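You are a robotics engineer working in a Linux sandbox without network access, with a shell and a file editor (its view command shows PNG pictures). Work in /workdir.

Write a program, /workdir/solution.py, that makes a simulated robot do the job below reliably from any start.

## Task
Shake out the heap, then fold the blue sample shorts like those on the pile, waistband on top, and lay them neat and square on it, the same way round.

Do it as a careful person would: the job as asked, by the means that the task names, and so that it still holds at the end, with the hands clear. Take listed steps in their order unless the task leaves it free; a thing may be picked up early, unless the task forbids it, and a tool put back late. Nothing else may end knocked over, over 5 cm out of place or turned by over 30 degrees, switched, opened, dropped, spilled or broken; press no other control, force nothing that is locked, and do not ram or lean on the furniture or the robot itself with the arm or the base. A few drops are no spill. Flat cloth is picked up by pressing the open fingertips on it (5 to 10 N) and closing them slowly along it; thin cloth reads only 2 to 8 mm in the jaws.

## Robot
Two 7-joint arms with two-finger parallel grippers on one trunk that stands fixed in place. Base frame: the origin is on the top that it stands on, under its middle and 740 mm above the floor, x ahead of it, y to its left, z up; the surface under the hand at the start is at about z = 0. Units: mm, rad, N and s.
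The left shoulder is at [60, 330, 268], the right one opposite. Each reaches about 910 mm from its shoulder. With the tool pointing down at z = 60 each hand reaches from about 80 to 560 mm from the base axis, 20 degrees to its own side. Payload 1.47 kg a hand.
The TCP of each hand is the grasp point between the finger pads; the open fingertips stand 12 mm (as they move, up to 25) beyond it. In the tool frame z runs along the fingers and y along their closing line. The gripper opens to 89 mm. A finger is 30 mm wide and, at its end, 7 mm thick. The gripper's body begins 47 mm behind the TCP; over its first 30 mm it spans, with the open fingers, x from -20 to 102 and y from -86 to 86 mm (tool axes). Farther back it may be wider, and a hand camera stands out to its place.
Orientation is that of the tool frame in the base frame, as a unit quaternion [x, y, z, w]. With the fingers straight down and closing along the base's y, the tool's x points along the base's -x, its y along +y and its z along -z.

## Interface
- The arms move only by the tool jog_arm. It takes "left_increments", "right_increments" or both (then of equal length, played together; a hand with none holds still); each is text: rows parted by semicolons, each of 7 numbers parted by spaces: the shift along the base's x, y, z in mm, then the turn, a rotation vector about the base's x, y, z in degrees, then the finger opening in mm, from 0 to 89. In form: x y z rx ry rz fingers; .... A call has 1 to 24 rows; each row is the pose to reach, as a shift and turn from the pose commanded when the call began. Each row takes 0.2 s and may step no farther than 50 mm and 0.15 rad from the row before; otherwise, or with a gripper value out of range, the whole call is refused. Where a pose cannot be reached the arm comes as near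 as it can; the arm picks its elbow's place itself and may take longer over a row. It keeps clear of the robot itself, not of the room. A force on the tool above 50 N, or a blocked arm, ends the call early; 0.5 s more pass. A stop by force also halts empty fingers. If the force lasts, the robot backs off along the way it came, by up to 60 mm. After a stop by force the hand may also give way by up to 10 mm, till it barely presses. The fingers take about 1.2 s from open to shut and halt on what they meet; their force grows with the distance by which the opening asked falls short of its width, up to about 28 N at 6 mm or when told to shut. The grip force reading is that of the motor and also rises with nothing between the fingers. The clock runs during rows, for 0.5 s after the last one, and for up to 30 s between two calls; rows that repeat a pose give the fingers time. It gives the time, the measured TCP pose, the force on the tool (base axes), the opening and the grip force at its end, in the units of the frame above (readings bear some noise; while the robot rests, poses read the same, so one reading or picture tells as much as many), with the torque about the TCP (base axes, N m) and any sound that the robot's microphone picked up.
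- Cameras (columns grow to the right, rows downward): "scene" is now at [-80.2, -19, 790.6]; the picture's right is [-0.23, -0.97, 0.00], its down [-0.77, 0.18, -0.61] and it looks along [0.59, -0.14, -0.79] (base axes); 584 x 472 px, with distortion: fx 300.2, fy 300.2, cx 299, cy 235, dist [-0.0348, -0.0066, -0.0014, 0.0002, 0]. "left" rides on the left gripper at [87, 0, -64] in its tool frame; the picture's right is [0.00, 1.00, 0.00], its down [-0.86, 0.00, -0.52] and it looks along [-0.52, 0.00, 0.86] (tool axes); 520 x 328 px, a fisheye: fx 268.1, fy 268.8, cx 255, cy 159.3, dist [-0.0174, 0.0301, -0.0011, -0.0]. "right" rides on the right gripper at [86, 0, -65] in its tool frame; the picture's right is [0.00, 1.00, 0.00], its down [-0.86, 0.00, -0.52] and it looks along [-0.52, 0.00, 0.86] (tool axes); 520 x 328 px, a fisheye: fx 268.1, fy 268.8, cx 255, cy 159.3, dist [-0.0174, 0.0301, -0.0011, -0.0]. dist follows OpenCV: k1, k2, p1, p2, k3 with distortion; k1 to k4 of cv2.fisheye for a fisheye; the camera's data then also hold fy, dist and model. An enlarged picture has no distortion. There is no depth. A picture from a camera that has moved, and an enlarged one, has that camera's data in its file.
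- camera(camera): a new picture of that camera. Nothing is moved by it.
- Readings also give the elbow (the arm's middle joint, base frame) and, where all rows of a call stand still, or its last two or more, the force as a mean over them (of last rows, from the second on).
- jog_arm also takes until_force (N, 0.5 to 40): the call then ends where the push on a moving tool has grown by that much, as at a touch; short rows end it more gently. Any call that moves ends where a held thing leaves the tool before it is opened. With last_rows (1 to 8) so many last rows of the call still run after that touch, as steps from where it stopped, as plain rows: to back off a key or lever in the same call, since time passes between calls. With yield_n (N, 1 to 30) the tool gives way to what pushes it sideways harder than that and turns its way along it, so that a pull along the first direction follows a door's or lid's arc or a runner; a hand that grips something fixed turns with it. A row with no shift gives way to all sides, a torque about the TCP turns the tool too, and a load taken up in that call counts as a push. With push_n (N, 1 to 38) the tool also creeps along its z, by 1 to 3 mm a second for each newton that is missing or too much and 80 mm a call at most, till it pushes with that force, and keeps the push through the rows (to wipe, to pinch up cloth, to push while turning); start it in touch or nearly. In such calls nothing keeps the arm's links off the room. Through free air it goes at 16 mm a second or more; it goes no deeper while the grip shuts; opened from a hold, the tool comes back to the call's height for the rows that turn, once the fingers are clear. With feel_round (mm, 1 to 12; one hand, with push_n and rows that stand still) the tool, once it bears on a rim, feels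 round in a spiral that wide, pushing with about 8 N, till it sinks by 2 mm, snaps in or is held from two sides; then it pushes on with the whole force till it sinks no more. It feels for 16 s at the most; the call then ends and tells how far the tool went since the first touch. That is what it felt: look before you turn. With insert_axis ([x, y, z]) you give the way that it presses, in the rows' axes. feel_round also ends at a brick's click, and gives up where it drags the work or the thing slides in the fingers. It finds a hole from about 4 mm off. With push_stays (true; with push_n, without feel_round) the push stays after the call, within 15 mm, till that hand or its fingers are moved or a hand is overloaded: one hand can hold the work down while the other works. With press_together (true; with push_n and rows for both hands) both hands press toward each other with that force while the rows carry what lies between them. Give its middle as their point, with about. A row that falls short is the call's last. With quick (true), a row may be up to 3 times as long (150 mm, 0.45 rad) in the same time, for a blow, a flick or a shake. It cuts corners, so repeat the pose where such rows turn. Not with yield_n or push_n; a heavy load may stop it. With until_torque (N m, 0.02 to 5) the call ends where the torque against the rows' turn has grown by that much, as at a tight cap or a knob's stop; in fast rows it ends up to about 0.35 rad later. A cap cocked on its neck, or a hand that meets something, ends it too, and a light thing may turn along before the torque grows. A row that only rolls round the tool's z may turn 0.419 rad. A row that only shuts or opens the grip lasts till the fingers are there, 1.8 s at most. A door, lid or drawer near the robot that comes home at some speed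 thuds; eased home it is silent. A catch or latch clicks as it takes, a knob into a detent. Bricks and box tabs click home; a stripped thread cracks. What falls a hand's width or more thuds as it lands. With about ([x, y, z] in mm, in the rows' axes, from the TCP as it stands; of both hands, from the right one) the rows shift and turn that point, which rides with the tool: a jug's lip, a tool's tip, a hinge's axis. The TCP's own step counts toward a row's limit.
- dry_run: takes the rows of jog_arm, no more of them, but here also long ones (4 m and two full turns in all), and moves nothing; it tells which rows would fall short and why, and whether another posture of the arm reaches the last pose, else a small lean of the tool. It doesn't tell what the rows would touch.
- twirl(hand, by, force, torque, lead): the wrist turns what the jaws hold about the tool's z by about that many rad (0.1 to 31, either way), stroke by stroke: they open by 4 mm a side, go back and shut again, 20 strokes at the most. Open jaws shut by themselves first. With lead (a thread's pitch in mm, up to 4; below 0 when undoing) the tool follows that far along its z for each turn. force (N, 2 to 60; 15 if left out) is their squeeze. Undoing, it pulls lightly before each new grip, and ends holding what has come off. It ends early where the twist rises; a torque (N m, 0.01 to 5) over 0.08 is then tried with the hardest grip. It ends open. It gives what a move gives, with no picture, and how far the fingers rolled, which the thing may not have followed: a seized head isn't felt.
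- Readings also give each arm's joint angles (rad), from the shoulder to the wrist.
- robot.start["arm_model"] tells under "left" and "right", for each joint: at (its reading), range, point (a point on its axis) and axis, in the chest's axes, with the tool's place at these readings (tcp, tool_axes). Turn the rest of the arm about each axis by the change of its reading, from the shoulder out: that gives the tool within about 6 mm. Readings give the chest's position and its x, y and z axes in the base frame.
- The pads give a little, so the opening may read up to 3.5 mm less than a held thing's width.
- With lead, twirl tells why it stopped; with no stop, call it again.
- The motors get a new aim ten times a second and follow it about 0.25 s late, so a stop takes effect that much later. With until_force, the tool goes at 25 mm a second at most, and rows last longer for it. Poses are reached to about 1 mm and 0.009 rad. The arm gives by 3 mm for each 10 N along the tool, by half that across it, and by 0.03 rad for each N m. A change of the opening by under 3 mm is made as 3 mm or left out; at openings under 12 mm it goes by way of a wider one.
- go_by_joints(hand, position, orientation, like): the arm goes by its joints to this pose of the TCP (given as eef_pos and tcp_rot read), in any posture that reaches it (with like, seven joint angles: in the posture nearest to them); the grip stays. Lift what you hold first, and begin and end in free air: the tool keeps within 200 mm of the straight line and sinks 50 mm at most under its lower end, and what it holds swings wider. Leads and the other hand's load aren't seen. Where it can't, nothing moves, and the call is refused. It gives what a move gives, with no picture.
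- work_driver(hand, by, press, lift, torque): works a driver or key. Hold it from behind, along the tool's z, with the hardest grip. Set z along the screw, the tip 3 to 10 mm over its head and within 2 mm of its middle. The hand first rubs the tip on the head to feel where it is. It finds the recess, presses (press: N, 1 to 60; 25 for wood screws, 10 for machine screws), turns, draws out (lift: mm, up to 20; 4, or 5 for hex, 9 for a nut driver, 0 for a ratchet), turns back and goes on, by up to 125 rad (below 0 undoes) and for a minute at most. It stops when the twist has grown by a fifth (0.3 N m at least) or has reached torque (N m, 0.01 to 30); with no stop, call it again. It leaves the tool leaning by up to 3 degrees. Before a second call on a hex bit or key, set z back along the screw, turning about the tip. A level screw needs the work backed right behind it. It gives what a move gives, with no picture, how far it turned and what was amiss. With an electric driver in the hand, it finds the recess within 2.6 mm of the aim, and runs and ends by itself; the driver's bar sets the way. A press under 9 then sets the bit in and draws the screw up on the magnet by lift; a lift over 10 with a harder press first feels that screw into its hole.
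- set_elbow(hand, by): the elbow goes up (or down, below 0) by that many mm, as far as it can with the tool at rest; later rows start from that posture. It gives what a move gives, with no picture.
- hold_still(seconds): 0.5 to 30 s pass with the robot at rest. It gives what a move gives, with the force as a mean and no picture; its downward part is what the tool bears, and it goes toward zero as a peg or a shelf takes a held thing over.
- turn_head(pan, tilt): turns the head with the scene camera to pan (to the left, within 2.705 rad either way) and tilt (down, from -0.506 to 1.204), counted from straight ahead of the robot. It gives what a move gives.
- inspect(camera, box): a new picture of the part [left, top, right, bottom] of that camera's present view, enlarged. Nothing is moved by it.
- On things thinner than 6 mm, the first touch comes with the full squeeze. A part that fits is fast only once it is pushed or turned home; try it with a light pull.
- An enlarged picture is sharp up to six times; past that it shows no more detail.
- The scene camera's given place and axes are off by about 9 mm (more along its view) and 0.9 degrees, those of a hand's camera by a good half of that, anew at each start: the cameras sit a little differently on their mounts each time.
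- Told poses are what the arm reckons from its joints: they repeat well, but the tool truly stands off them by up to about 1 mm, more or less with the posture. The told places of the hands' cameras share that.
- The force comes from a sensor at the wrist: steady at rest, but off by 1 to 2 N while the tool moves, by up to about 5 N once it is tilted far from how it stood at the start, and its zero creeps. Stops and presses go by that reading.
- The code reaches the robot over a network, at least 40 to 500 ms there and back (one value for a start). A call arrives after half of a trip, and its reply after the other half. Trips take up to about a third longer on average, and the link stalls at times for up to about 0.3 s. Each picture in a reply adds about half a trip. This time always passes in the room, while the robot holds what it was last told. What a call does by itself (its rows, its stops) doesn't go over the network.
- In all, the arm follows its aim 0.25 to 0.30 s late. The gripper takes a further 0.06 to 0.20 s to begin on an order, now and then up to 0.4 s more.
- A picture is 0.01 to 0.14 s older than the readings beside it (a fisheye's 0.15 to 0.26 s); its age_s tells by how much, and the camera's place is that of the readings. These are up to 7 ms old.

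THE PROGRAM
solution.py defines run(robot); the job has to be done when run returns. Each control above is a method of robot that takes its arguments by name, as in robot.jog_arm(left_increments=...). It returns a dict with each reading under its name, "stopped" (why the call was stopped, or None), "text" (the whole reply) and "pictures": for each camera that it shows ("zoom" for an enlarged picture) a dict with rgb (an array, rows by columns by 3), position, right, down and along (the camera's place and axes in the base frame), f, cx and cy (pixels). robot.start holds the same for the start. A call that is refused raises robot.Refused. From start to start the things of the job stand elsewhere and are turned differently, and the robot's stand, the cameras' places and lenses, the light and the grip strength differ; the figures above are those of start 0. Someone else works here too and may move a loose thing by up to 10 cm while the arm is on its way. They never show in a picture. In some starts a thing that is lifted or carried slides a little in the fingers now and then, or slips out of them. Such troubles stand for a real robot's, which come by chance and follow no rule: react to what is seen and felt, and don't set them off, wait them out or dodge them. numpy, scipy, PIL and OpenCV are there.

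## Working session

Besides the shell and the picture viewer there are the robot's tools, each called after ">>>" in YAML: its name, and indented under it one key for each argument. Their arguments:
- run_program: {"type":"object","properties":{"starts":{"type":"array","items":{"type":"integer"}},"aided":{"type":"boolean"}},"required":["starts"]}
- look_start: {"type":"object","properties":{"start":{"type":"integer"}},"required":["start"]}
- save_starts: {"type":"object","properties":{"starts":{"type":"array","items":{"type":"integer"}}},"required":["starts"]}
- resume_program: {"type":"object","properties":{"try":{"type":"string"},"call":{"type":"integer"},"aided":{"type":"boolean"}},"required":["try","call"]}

Start 0 reads:
clock: 0.0
left_eef_pos: [318.3, -32.8, 369.5]
left_tcp_rot: [0.0, 1.0, 0.0, 0.0]
left_contact_force: [0.0, 0.0, 0.0]
left_torque: [0.0, 0.0, 0.0]
left_width: 88.9
left_grip_force: 0.1
left_joint angles: [0.881, -0.105, 0.063, 1.751, 0.007, 1.496, -2.197]
left_elbow: [71.2, 310.9, 564.9]
right_eef_pos: [439.2, -467.3, 288.1]
right_tcp_rot: [0.0, 1.0, 0.003, 0.0]
right_contact_force: [0.0, 0.0, 0.0]
right_torque: [0.0, 0.0, 0.0]
right_width: 88.9
right_grip_force: 0.1
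right_joint angles: [-1.251, -0.37, 0.778, 2.121, 0.271, 1.302, 2.559]
right_elbow: [72.1, -251.1, 555.0]
chest position: [-0.2, -0.3, 268.0]
chest axes: [[1.0, -0.0009, 0.0], [0.0009, 1.0, 0.0], [0.0, 0.0, 1.0]]
head pan, tilt: [-0.23, 0.918]
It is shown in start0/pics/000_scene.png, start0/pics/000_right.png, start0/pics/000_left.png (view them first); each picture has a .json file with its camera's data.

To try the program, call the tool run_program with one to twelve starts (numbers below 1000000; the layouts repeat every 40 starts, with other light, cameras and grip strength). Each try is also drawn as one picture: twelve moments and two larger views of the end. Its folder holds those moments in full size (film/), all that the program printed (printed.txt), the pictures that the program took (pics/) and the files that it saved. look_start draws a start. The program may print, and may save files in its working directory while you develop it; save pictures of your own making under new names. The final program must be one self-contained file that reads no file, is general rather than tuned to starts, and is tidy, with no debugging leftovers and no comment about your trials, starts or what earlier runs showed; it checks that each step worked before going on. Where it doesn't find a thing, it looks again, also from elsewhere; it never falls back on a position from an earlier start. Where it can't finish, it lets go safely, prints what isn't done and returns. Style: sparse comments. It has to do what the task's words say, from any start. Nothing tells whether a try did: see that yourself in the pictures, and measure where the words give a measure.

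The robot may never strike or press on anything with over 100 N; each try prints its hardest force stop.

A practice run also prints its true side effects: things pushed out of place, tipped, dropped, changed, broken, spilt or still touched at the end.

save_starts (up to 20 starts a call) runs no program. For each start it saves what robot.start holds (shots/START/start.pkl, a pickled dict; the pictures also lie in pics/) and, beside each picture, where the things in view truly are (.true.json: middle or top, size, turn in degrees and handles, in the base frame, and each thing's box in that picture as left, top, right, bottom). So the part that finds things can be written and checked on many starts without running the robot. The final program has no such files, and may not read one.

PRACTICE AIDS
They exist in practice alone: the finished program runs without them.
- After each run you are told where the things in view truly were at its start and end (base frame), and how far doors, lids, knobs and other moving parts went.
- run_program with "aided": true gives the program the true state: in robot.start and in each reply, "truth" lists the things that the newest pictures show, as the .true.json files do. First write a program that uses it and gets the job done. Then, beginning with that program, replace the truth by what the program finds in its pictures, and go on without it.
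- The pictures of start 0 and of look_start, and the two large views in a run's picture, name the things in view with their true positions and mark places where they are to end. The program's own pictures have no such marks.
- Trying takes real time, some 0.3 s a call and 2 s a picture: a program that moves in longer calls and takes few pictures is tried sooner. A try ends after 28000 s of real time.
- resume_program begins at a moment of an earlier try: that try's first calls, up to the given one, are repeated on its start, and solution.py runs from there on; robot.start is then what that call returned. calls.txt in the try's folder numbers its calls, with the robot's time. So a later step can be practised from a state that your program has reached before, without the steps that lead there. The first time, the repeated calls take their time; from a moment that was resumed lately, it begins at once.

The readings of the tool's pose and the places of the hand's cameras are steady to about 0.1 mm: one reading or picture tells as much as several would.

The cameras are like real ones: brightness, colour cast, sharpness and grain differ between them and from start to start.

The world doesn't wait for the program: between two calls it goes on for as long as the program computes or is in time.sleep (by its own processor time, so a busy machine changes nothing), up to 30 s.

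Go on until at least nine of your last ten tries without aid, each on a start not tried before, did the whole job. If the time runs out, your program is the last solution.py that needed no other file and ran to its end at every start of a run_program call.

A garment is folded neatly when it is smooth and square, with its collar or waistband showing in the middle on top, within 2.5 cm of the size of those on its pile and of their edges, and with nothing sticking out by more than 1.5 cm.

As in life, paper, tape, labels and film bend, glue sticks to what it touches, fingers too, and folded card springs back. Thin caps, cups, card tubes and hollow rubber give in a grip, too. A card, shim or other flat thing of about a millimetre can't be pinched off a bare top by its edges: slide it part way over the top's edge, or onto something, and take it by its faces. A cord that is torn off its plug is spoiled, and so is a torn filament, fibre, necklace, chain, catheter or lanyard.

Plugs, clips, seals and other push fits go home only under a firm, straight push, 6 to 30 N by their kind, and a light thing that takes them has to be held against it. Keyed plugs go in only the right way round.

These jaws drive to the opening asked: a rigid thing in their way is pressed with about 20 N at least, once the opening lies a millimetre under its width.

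```bash
cd /workdir; ls -laR . | head -50; cat start0/pics/*.json; nproc; free -g; python3 -c "import cv2, scipy, numpy; print(cv2.__version__, scipy.__version__, numpy.__version__)"; pip list 2>/dev/null
```

```text
.:
total 16
drwxr-xr-x  4 agent agent 4096 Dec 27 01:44 .
drwxr-xr-x 22 root  root  4096 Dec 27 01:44 ..
drwxr-xr-x  2 agent agent 4096 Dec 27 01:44 pics
drwxr-xr-x  3 agent agent 4096 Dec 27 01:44 start0

./pics:
total 8
drwxr-xr-x 2 agent agent 4096 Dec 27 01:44 .
drwxr-xr-x 4 agent agent 4096 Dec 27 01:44 ..

./start0:
total 12
drwxr-xr-x 3 agent agent 4096 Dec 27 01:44 .
drwxr-xr-x 4 agent agent 4096 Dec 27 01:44 ..
drwxr-xr-x 2 agent agent 4096 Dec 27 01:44 pics

./start0/pics:
total 892
drwxr-xr-x 2 agent agent   4096 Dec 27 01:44 .
drwxr-xr-x 3 agent agent   4096 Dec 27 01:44 ..
-rw-r--r-- 1 agent agent    265 Jan  1  1970 000_left.json
-rw-r--r-- 1 agent agent 263904 Jan  1  1970 000_left.png
-rw-r--r-- 1 agent agent    266 Jan  1  1970 000_right.json
-rw-r--r-- 1 agent agent 238183 Jan  1  1970 000_right.png
-rw-r--r-- 1 agent agent    276 Jan  1  1970 000_scene.json
-rw-r--r-- 1 agent agent 383112 Jan  1  1970 000_scene.png
{"position": [231.8, -31.5, 433.1], "right": [-0.0, 1.0, 0.0014], "down": [0.8563, -0.0007, 0.5165], "along": [0.5165, 0.0012, -0.8563], "f": 268.1, "cx": 255.0, "cy": 159.3, "fy": 268.8, "dist": [-0.0174, 0.0301, -0.0011, -0.0], "model": "fisheye", "age_s": 0.227}{"position": [352.5, -467.8, 352.4], "right": [-0.0002, 1.0, 0.0058], "down": [0.856, -0.0029, 0.5171], "along": [0.5171, 0.005, -0.856], "f": 268.1, "cx": 255.0, "cy": 159.3, "fy": 268.8, "dist": [-0.0174, 0.0301, -0.0011, -0.0], "model": "fisheye", "age_s": 0.232}{"position": [-80.2, -19.0, 790.6], "right": [-0.2284, -0.9736, 0.0], "down": [-0.7731, 0.1814, -0.6077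], "along": [0.5917, -0.1388, -0.7941], "f": 300.2, "cx": 299.0, "cy": 235.0, "fy": 300.2, "dist": [-0.0348, -0.0066, -0.0014, 0.0002, 0], "model": "radial", "age_s": 0.032}2
               total        used        free      shared  buff/cache   available
Mem:               3           0           3           0           0           3
Swap:              0           0           0
4.12.0 1.16.1 2.3.5
```

View /workdir/start0/pics/000_scene.png

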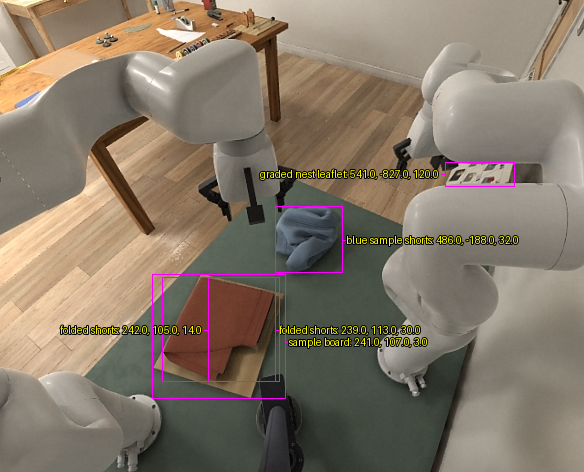

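View /workdir/start0/pics/000_right.png

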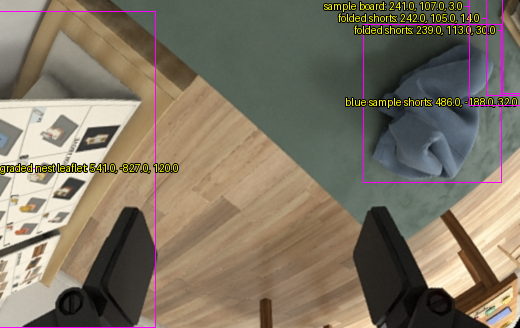

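View /workdir/start0/pics/000_left.png

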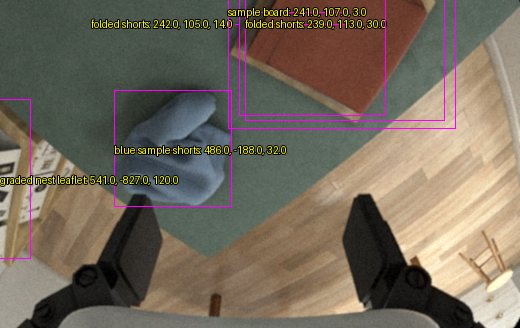

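>>> save_starts:
  starts: [0,1,2,3,4,5,6,7,8,9,10,11,12,13,14,15,16,17,18,19]

```text
shots/0: start.pkl, pics/000_scene.true.json, pics/000_right.true.json, pics/000_left.true.json
shots/1: start.pkl, pics/000_scene.true.json, pics/000_right.true.json, pics/000_left.true.json
shots/2: start.pkl, pics/000_scene.true.json, pics/000_right.true.json, pics/000_left.true.json
shots/3: start.pkl, pics/000_scene.true.json, pics/000_right.true.json, pics/000_left.true.json
shots/4: start.pkl, pics/000_scene.true.json, pics/000_right.true.json, pics/000_left.true.json
shots/5: start.pkl, pics/000_scene.true.json, pics/000_right.true.json, pics/000_left.true.json
shots/6: start.pkl, pics/000_scene.true.json, pics/000_right.true.json, pics/000_left.true.json
shots/7: start.pkl, pics/000_scene.true.json, pics/000_right.true.json, pics/000_left.true.json
shots/8: start.pkl, pics/000_scene.true.json, pics/000_right.true.json, pics/000_left.true.json
shots/9: start.pkl, pics/000_scene.true.json, pics/000_right.true.json, pics/000_left.true.json
shots/10: start.pkl, pics/000_scene.true.json, pics/000_right.true.json, pics/000_left.true.json
shots/11: start.pkl, pics/000_scene.true.json, pics/000_right.true.json, pics/000_left.true.json
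shots/12: start.pkl, pics/000_scene.true.json, pics/000_right.true.json, pics/000_left.true.json
shots/13: start.pkl, pics/000_scene.true.json, pics/000_right.true.json, pics/000_left.true.json
shots/14: start.pkl, pics/000_scene.true.json, pics/000_right.true.json, pics/000_left.true.json
shots/15: start.pkl, pics/000_scene.true.json, pics/000_right.true.json, pics/000_left.true.json
shots/16: start.pkl, pics/000_scene.true.json, pics/000_right.true.json, pics/000_left.true.json
shots/17: start.pkl, pics/000_scene.true.json, pics/000_right.true.json, pics/000_left.true.json
shots/18: start.pkl, pics/000_scene.true.json, pics/000_right.true.json, pics/000_left.true.json
shots/19: start.pkl, pics/000_scene.true.json, pics/000_right.true.json, pics/000_left.true.json
```

>>> look_start:
  start: 1

```text
clock: 0.0
left_eef_pos: [490.7, 0.9, 334.6]
left_tcp_rot: [-0.001, 1.0, 0.0, 0.0]
left_contact_force: [0.0, 0.0, 0.0]
left_torque: [0.0, 0.0, 0.0]
left_width: 88.9
left_grip_force: 0.1
left_joint angles: [0.438, 0.234, 0.255, 1.452, -0.059, 1.463, -2.447]
left_elbow: [161.0, 268.1, 541.1]
right_eef_pos: [347.4, -503.5, 328.8]
right_tcp_rot: [-0.001, 1.0, 0.0, 0.0]
right_contact_force: [0.0, 0.0, 0.0]
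right_torque: [0.0, 0.0, 0.0]
right_width: 88.9
right_grip_force: 0.1
right_joint angles: [-0.991, -0.524, 0.34, 2.208, 0.169, 1.435, 2.423]
right_elbow: [18.1, -234.1, 547.1]
chest position: [0.0, -0.3, 268.0]
chest axes: [[1.0, 0.0004, 0.0], [-0.0004, 1.0, 0.0], [0.0, 0.0, 1.0]]
head pan, tilt: [-0.18, 0.902]
pictures: runs/002_start1/pics/000_scene.png, runs/002_start1/pics/000_right.png, runs/002_start1/pics/000_left.png
```

```bash
cd /workdir; ls; cat shots/0/pics/000_scene.true.json; echo; python3 -c "
import pickle
d=pickle.load(open('shots/0/start.pkl','rb'))
for k,v in d.items():
    if k!='pictures': print(k, v)
print({k:(list(v.keys())) for k,v in d['pictures'].items()})
"
```

```text
pics
runs
shots
start0
{"time_s": 0.0, "things": [{"name": "blue sample shorts", "centre": [486.0, -188.0, 32.0], "corners": [[540.0, -95.0, 9.0], [365.0, -119.0, 14.0], [476.0, -296.0, 73.0], [583.0, -251.0, 6.0]], "top_z": 105.0, "own_corners": [[429.0, -188.0, 1.0], [538.0, -258.0, 2.0], [548.0, -199.0, 2.0], [459.0, -96.0, 1.0]], "lies_open": 0.23, "neck": [565.0, -115.0, 4.0], "box": [275, 206, 342, 272]}, {"name": "folded shorts", "centre": [239.0, 113.0, 30.0], "size": [259.0, 230.0, 16.0], "yaw": 153.0, "tilt": 0, "foot_top_z": [22.0, 38.0], "box": [162, 277, 275, 381]}, {"name": "folded shorts", "centre": [242.0, 105.0, 14.0], "size": [259.0, 230.0, 16.0], "yaw": 151.0, "tilt": 0, "foot_top_z": [6.0, 22.0], "box": [208, 277, 279, 381]}, {"name": "sample board", "centre": [241.0, 107.0, 3.0], "size": [280.0, 260.0, 6.0], "yaw": 152.0, "tilt": 0, "foot_top_z": [0.0, 6.0], "box": [152, 274, 285, 398]}, {"name": "graded nest leaflet", "centre": [541.0, -827.0, 120.0], "size": [380.0, 178.0, 239.0], "yaw": 135.0, "tilt": 0, "foot_top_z": [0.0, 239.0], "box": [445, 162, 514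, 186]}]}
stopped None
text clock: 0.0
left_eef_pos: [318.3, -32.8, 369.5]
left_tcp_rot: [0.0, 1.0, 0.0, 0.0]
left_contact_force: [0.0, 0.0, 0.0]
left_torque: [0.0, 0.0, 0.0]
left_width: 88.9
left_grip_force: 0.1
left_joint angles: [0.881, -0.105, 0.063, 1.751, 0.007, 1.496, -2.197]
left_elbow: [71.2, 310.9, 564.9]
right_eef_pos: [439.2, -467.3, 288.1]
right_tcp_rot: [0.0, 1.0, 0.003, 0.0]
right_contact_force: [0.0, 0.0, 0.0]
right_torque: [0.0, 0.0, 0.0]
right_width: 88.9
right_grip_force: 0.1
right_joint angles: [-1.251, -0.37, 0.778, 2.121, 0.271, 1.302, 2.559]
right_elbow: [72.1, -251.1, 555.0]
chest position: [-0.2, -0.3, 268.0]
chest axes: [[1.0, -0.0009, 0.0], [0.0009, 1.0, 0.0], [0.0, 0.0, 1.0]]
head pan, tilt: [-0.23, 0.918]
clock 0.0
left_eef_pos [318.3, -32.8, 369.5]
left_tcp_rot [0.0, 1.0, 0.0, 0.0]
left_contact_force [0.0, 0.0, 0.0]
left_torque [0.0, 0.0, 0.0]
left_width 88.9
left_grip_force 0.1
left_joint angles [0.881, -0.105, 0.063, 1.751, 0.007, 1.496, -2.197]
left_elbow [71.2, 310.9, 564.9]
right_eef_pos [439.2, -467.3, 288.1]
right_tcp_rot [0.0, 1.0, 0.003, 0.0]
right_contact_force [0.0, 0.0, 0.0]
right_torque [0.0, 0.0, 0.0]
right_width 88.9
right_grip_force 0.1
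right_joint angles [-1.251, -0.37, 0.778, 2.121, 0.271, 1.302, 2.559]
right_elbow [72.1, -251.1, 555.0]
chest position [-0.2, -0.3, 268.0]
chest axes [[1.0, -0.0009, 0.0], [0.0009, 1.0, 0.0], [0.0, 0.0, 1.0]]
head pan, tilt [-0.23, 0.918]
arm_model {'left': {'at': [0.88226, -0.10437, 0.06318, 1.75057, 0.00698, 1.49557, -2.19685], 'range': [[-3.05433, 3.05433], [-2.02458, 2.05949], [-3.05433, 3.05433], [-0.05236, 3.15905], [-3.05433, 3.05433], [-1.65806, 3.10669], [-3.05433, 3.05433]], 'point': [[60.0, 330.0, 0.0], [60.0, 330.0, 0.0], [40.6, 353.6, 291.4], [71.2, 311.2, 296.9], [274.4, 29.5, 348.3], [274.4, 29.5, 348.3], [318.9, -32.1, 251.3]], 'axis': [[0.0, 0.0, -1.0], [0.7721, 0.6355, 0.0], [0.0662, -0.0805, -0.9946], [0.8105, 0.5858, 0.0066], [-0.5845, 0.8079, 0.0754], [0.8102, 0.5862, -0.0004], [0.0005, 0.0, 1.0]], 'slides': [False, False, False, False, False, False, False], 'tcp': [318.8, -32.1, 101.5], 'tool_axes': [[-1.0, -0.0003, 0.0005], [-0.0003, 1.0, 0.0], [-0.0005, 0.0, -1.0]]}, 'right': {'at': [-1.2521, -0.37036, 0.77877, 2.12058, 0.27105, 1.30236, 2.55848], 'range': [[-3.05433, 3.05433], [-2.02458, 2.05949], [-3.05433, 3.05433], [-0.05236, 3.15905], [-3.05433, 3.05433], [-1.65806, 3.10669], [-3.05433, 3.05433]], 'point': [[60.0, -330.0, 0.0], [60.0, -330.0, 0.0], [26.8, -229.3, 273.2], [72.7, -250.8, 286.7], [376.4, -426.0, 267.1], [376.4, -426.0, 267.1], [439.9, -467.4, 170.0]], 'axis': [[0.0, 0.0, 1.0], [0.9496, 0.3133, 0.0], [-0.1134, 0.3437, 0.9322], [0.4708, 0.8448, -0.2542], [0.8052, -0.5292, -0.2674], [0.5501, 0.8351, 0.0039], [0.0003, 0.0044, -1.0]], 'slides': [False, False, False, False, False, False, False], 'tcp': [440.0, -466.7, 20.2], 'tool_axes': [[-1.0, -0.0005, -0.0003], [-0.0005, 1.0, 0.0044], [0.0003, 0.0044, -1.0]]}}
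{'scene': ['position', 'right', 'down', 'along', 'f', 'cx', 'cy', 'fy', 'dist', 'model', 'age_s', 'rgb'], 'right': ['position', 'right', 'down', 'along', 'f', 'cx', 'cy', 'fy', 'dist', 'model', 'age_s', 'rgb'], 'left': ['position', 'right', 'down', 'along', 'f', 'cx', 'cy', 'fy', 'dist', 'model', 'age_s', 'rgb']}
```

>>> save_starts:
  starts: [20,21,22,23,24,25,26,27,28,29,30,31,32,33,34,35,36,37,38,39]

```text
shots/20: start.pkl, pics/000_scene.true.json, pics/000_right.true.json, pics/000_left.true.json
shots/21: start.pkl, pics/000_scene.true.json, pics/000_right.true.json, pics/000_left.true.json
shots/22: start.pkl, pics/000_scene.true.json, pics/000_right.true.json, pics/000_left.true.json
shots/23: start.pkl, pics/000_scene.true.json, pics/000_right.true.json, pics/000_left.true.json
shots/24: start.pkl, pics/000_scene.true.json, pics/000_right.true.json, pics/000_left.true.json
shots/25: start.pkl, pics/000_scene.true.json, pics/000_right.true.json, pics/000_left.true.json
shots/26: start.pkl, pics/000_scene.true.json, pics/000_right.true.json, pics/000_left.true.json
shots/27: start.pkl, pics/000_scene.true.json, pics/000_right.true.json, pics/000_left.true.json
shots/28: start.pkl, pics/000_scene.true.json, pics/000_right.true.json, pics/000_left.true.json
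shots/29: start.pkl, pics/000_scene.true.json, pics/000_right.true.json, pics/000_left.true.json
shots/30: start.pkl, pics/000_scene.true.json, pics/000_right.true.json, pics/000_left.true.json
shots/31: start.pkl, pics/000_scene.true.json, pics/000_right.true.json, pics/000_left.true.json
shots/32: start.pkl, pics/000_scene.true.json, pics/000_right.true.json, pics/000_left.true.json
shots/33: start.pkl, pics/000_scene.true.json, pics/000_right.true.json, pics/000_left.true.json
shots/34: start.pkl, pics/000_scene.true.json, pics/000_right.true.json, pics/000_left.true.json
shots/35: start.pkl, pics/000_scene.true.json, pics/000_right.true.json, pics/000_left.true.json
shots/36: start.pkl, pics/000_scene.true.json, pics/000_right.true.json, pics/000_left.true.json
shots/37: start.pkl, pics/000_scene.true.json, pics/000_right.true.json, pics/000_left.true.json
shots/38: start.pkl, pics/000_scene.true.json, pics/000_right.true.json, pics/000_left.true.json
shots/39: start.pkl, pics/000_scene.true.json, pics/000_right.true.json, pics/000_left.true.json
```

```bash
cd /workdir; mkdir -p tmp; cat > tmp/mont.py <<'E'
import pickle, cv2, numpy as np, json
for g in range(0,40,12):
    ims=[]
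    for s in range(g,min(g+12,40)):
        d=pickle.load(open(f'shots/{s}/start.pkl','rb'))
        im=d['pictures']['scene']['rgb'][:,:,::-1].copy()
        im=cv2.resize(im,(496,400),interpolation=cv2.INTER_AREA)
        cv2.putText(im,str(s),(5,25),0,0.9,(0,255,255),2)
        ims.append(im)
    while len(ims)%4: ims.append(np.zeros_like(ims[0]))
    cv2.imwrite(f'tmp/m{g}.jpg',np.vstack([np.hstack(ims[i:i+4]) for i in range(0,len(ims),4)]))
for s in range(40):
    T={}
    for c in ('scene','left','right'):
        for i,t in enumerate(json.load(open(f'shots/{s}/pics/000_{c}.true.json'))['things']):
            T[(t['name'],tuple(t['centre']))]=t
    d=pickle.load(open(f'shots/{s}/start.pkl','rb'))
    print(s, d['pictures']['scene']['rgb'].shape[:2], round(d['pictures']['scene']['f']), d['pictures']['left']['rgb'].shape[:2], round(d['pictures']['left']['f']), '; '.join(f"{t['name'][:11]} {[int(x) for x in t['centre']]} {[int(x) for x in t.get('size',[])]} {t.get('yaw','')}" for t in T.values()))
E
python3 tmp/mont.py
```

```text
0 (472, 584) 300 (328, 520) 268 blue sample [486, -188, 32] [] ; folded shor [239, 113, 30] [259, 230, 16] 153.0; folded shor [242, 105, 14] [259, 230, 16] 151.0; sample boar [241, 107, 3] [280, 260, 6] 152.0; graded nest [541, -827, 120] [380, 178, 239] 135.0
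1 (472, 584) 286 (328, 520) 268 blue sample [524, -144, 28] [] ; folded shor [234, 145, 30] [259, 230, 16] 150.0; folded shor [236, 137, 14] [259, 230, 16] 148.0; sample boar [236, 139, 3] [280, 260, 6] 149.0; graded nest [578, -790, 120] [380, 178, 239] 135.0
2 (472, 584) 325 (328, 520) 268 blue sample [317, -167, 28] [] 
3 (472, 584) 268 (328, 520) 268 blue sample [311, -177, 32] [] ; folded shor [306, 154, 30] [259, 230, 16] 82.0; folded shor [299, 148, 14] [259, 230, 16] 80.0; sample boar [301, 149, 3] [280, 260, 6] 81.0
4 (472, 584) 316 (328, 520) 268 blue sample [325, -163, 32] [] ; folded shor [306, 280, 30] [259, 230, 16] 74.0
5 (472, 584) 270 (328, 520) 268 blue sample [522, -134, 32] [] ; folded shor [288, 97, 30] [259, 230, 16] 146.0; folded shor [290, 89, 14] [259, 230, 16] 143.0; sample boar [290, 90, 3] [280, 260, 6] 145.0; graded nest [578, -791, 120] [380, 178, 239] 135.0
6 (472, 584) 310 (328, 520) 268 blue sample [317, -167, 28] [] ; folded shor [399, 283, 30] [259, 230, 16] 100.0; folded shor [394, 276, 14] [259, 230, 16] 98.0
7 (472, 584) 274 (328, 520) 268 blue sample [324, -163, 32] [] ; folded shor [325, 227, 30] [259, 230, 16] 66.0; folded shor [317, 224, 14] [259, 230, 16] 63.0
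8 (472, 584) 291 (328, 520) 268 blue sample [488, -180, 28] [] ; folded shor [213, 167, 30] [259, 230, 16] 135.0; folded shor [214, 158, 14] [259, 230, 16] 133.0; sample boar [214, 160, 3] [280, 260, 6] 134.0
9 (472, 584) 323 (328, 520) 268 blue sample [522, -133, 32] [] ; folded shor [255, 119, 30] [259, 230, 16] 116.0; folded shor [253, 111, 14] [259, 230, 16] 113.0; sample boar [253, 113, 3] [280, 260, 6] 115.0
10 (472, 584) 333 (328, 520) 268 blue sample [311, -177, 32] [] ; folded shor [301, 263, 30] [259, 230, 16] 67.0; folded shor [294, 259, 14] [259, 230, 16] 65.0
11 (472, 584) 295 (328, 520) 268 blue sample [484, -177, 28] [] ; folded shor [214, 157, 30] [259, 230, 16] 159.0; folded shor [217, 149, 14] [259, 230, 16] 156.0; sample boar [217, 151, 3] [280, 260, 6] 158.0
12 (472, 584) 291 (328, 520) 268 blue sample [486, -169, 32] [] ; folded shor [197, 114, 30] [259, 230, 16] 134.0; graded nest [543, -826, 120] [380, 178, 239] 135.0; folded shor [197, 106, 14] [259, 230, 16] 131.0; sample boar [197, 108, 3] [280, 260, 6] 133.0
13 (472, 584) 300 (328, 520) 268 blue sample [319, -173, 28] [] ; folded shor [325, 274, 30] [259, 230, 16] 73.0; folded shor [318, 270, 14] [259, 230, 16] 70.0; sample boar [319, 271, 3] [280, 260, 6] 71.0
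14 (472, 584) 300 (328, 520) 268 blue sample [486, -169, 32] [] ; graded nest [543, -826, 120] [380, 178, 239] 135.0; folded shor [185, 159, 30] [259, 230, 16] 140.0; folded shor [186, 151, 14] [259, 230, 16] 137.0
15 (472, 584) 332 (328, 520) 268 blue sample [325, -163, 32] [] ; folded shor [332, 199, 30] [259, 230, 16] 108.0; folded shor [329, 192, 14] [259, 230, 16] 105.0; sample boar [330, 193, 3] [280, 260, 6] 107.0
16 (472, 584) 326 (328, 520) 268 blue sample [486, -169, 32] [] ; folded shor [208, 138, 30] [259, 230, 16] 157.0; folded shor [212, 131, 14] [259, 230, 16] 154.0; sample boar [211, 132, 3] [280, 260, 6] 156.0; graded nest [543, -826, 120] [380, 178, 239] 135.0
17 (472, 584) 297 (328, 520) 268 blue sample [486, -188, 32] [] ; folded shor [228, 178, 30] [259, 230, 16] 135.0; folded shor [228, 169, 14] [259, 230, 16] 132.0; graded nest [542, -826, 120] [380, 178, 239] 135.0; sample boar [228, 171, 3] [280, 260, 6] 134.0
18 (472, 584) 293 (328, 520) 268 blue sample [486, -169, 32] [] ; folded shor [275, 134, 30] [259, 230, 16] 128.0; folded shor [275, 125, 14] [259, 230, 16] 125.0; sample boar [275, 127, 3] [280, 260, 6] 127.0
19 (472, 584) 275 (328, 520) 268 blue sample [489, -179, 28] [] ; folded shor [303, 99, 30] [259, 230, 16] 129.0; folded shor [303, 91, 14] [259, 230, 16] 127.0; sample boar [303, 93, 3] [280, 260, 6] 128.0; graded nest [543, -826, 120] [380, 178, 239] 135.0
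20 (472, 584) 280 (328, 520) 268 blue sample [489, -179, 28] [] ; folded shor [223, 139, 30] [259, 230, 16] 117.0; folded shor [221, 131, 14] [259, 230, 16] 114.0; graded nest [543, -826, 120] [380, 178, 239] 135.0; sample boar [221, 133, 3] [280, 260, 6] 116.0
21 (472, 584) 273 (328, 520) 268 blue sample [484, -177, 28] [] ; folded shor [259, 114, 30] [259, 230, 16] 142.0; folded shor [261, 106, 14] [259, 230, 16] 140.0; sample boar [260, 108, 3] [280, 260, 6] 141.0; graded nest [543, -826, 120] [380, 178, 239] 135.0
22 (472, 584) 284 (328, 520) 268 blue sample [325, -163, 32] [] ; folded shor [316, 148, 30] [259, 230, 16] 105.0; folded shor [312, 140, 14] [259, 230, 16] 102.0; sample boar [313, 142, 3] [280, 260, 6] 104.0
23 (472, 584) 268 (328, 520) 268 blue sample [484, -177, 28] [] ; graded nest [543, -826, 120] [380, 178, 239] 135.0; folded shor [224, 175, 30] [259, 230, 16] 138.0; folded shor [225, 166, 14] [259, 230, 16] 135.0
24 (472, 584) 285 (328, 520) 268 blue sample [484, -177, 28] [] ; folded shor [253, 130, 30] [259, 230, 16] 123.0; folded shor [252, 122, 14] [259, 230, 16] 121.0; sample boar [252, 124, 3] [280, 260, 6] 122.0; graded nest [543, -826, 120] [380, 178, 239] 135.0
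25 (472, 584) 335 (328, 520) 268 blue sample [484, -178, 28] [] ; folded shor [217, 174, 30] [259, 230, 16] 132.0; folded shor [217, 166, 14] [259, 230, 16] 129.0; graded nest [541, -827, 120] [380, 178, 239] 135.0; sample boar [217, 168, 3] [280, 260, 6] 131.0
26 (472, 584) 270 (328, 520) 268 blue sample [317, -167, 28] [] 
27 (472, 584) 282 (328, 520) 268 blue sample [484, -178, 28] [] ; folded shor [176, 139, 30] [259, 230, 16] 144.0; folded shor [178, 131, 14] [259, 230, 16] 141.0; sample boar [177, 133, 3] [280, 260, 6] 143.0
28 (472, 584) 286 (328, 520) 268 blue sample [484, -177, 28] [] ; folded shor [268, 100, 30] [259, 230, 16] 138.0; folded shor [269, 91, 14] [259, 230, 16] 135.0; sample boar [269, 93, 3] [280, 260, 6] 136.0; graded nest [542, -826, 120] [380, 178, 239] 135.0
29 (472, 584) 316 (328, 520) 268 blue sample [451, -152, 32] [] ; folded shor [214, 80, 30] [259, 230, 16] 142.0; folded shor [215, 72, 14] [259, 230, 16] 140.0; sample boar [215, 74, 3] [280, 260, 6] 141.0; graded nest [507, -790, 120] [380, 178, 239] 135.0
30 (472, 584) 302 (328, 520) 268 blue sample [486, -188, 32] [] ; folded shor [295, 148, 30] [259, 230, 16] 134.0; folded shor [295, 139, 14] [259, 230, 16] 132.0; sample boar [295, 141, 3] [280, 260, 6] 133.0
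31 (472, 584) 280 (328, 520) 268 blue sample [487, -187, 32] [] ; folded shor [304, 124, 30] [259, 230, 16] 142.0; folded shor [305, 115, 14] [259, 230, 16] 139.0; sample boar [305, 117, 3] [280, 260, 6] 140.0; graded nest [543, -826, 120] [380, 178, 239] 135.0
32 (472, 584) 271 (328, 520) 268 blue sample [325, -163, 32] [] ; folded shor [321, 201, 30] [259, 230, 16] 67.0; folded shor [314, 197, 14] [259, 230, 16] 65.0; sample boar [316, 198, 3] [280, 260, 6] 66.0
33 (472, 584) 317 (328, 520) 268 blue sample [488, -180, 28] [] ; folded shor [206, 128, 30] [259, 230, 16] 136.0; folded shor [206, 119, 14] [259, 230, 16] 134.0; sample boar [206, 121, 3] [280, 260, 6] 135.0
34 (472, 584) 305 (328, 520) 268 blue sample [489, -179, 28] [] ; folded shor [185, 114, 30] [259, 230, 16] 135.0; folded shor [186, 105, 14] [259, 230, 16] 133.0; sample boar [186, 107, 3] [280, 260, 6] 134.0; graded nest [543, -826, 120] [380, 178, 239] 135.0
35 (472, 584) 267 (328, 520) 268 blue sample [325, -163, 32] [] ; folded shor [313, 160, 30] [259, 230, 16] 93.0; folded shor [308, 154, 14] [259, 230, 16] 90.0; sample boar [309, 155, 3] [280, 260, 6] 92.0
36 (472, 584) 283 (328, 520) 268 blue sample [319, -173, 28] [] ; folded shor [310, 218, 30] [259, 230, 16] 76.0; folded shor [303, 214, 14] [259, 230, 16] 73.0; sample boar [304, 215, 3] [280, 260, 6] 75.0
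37 (472, 584) 290 (328, 520) 268 blue sample [486, -188, 32] [] ; folded shor [200, 112, 30] [259, 230, 16] 139.0; folded shor [201, 104, 14] [259, 230, 16] 136.0; sample boar [200, 106, 3] [280, 260, 6] 138.0
38 (472, 584) 270 (328, 520) 268 blue sample [484, -177, 28] [] ; folded shor [288, 120, 30] [259, 230, 16] 144.0; folded shor [290, 112, 14] [259, 230, 16] 142.0; sample boar [289, 114, 3] [280, 260, 6] 143.0; graded nest [542, -826, 120] [380, 178, 239] 135.0
39 (472, 584) 268 (328, 520) 268 blue sample [484, -177, 28] [] ; folded shor [301, 83, 30] [259, 230, 16] 131.0; folded shor [301, 75, 14] [259, 230, 16] 129.0; sample boar [301, 77, 3] [280, 260, 6] 130.0; graded nest [543, -826, 120] [380, 178, 239] 135.0
```

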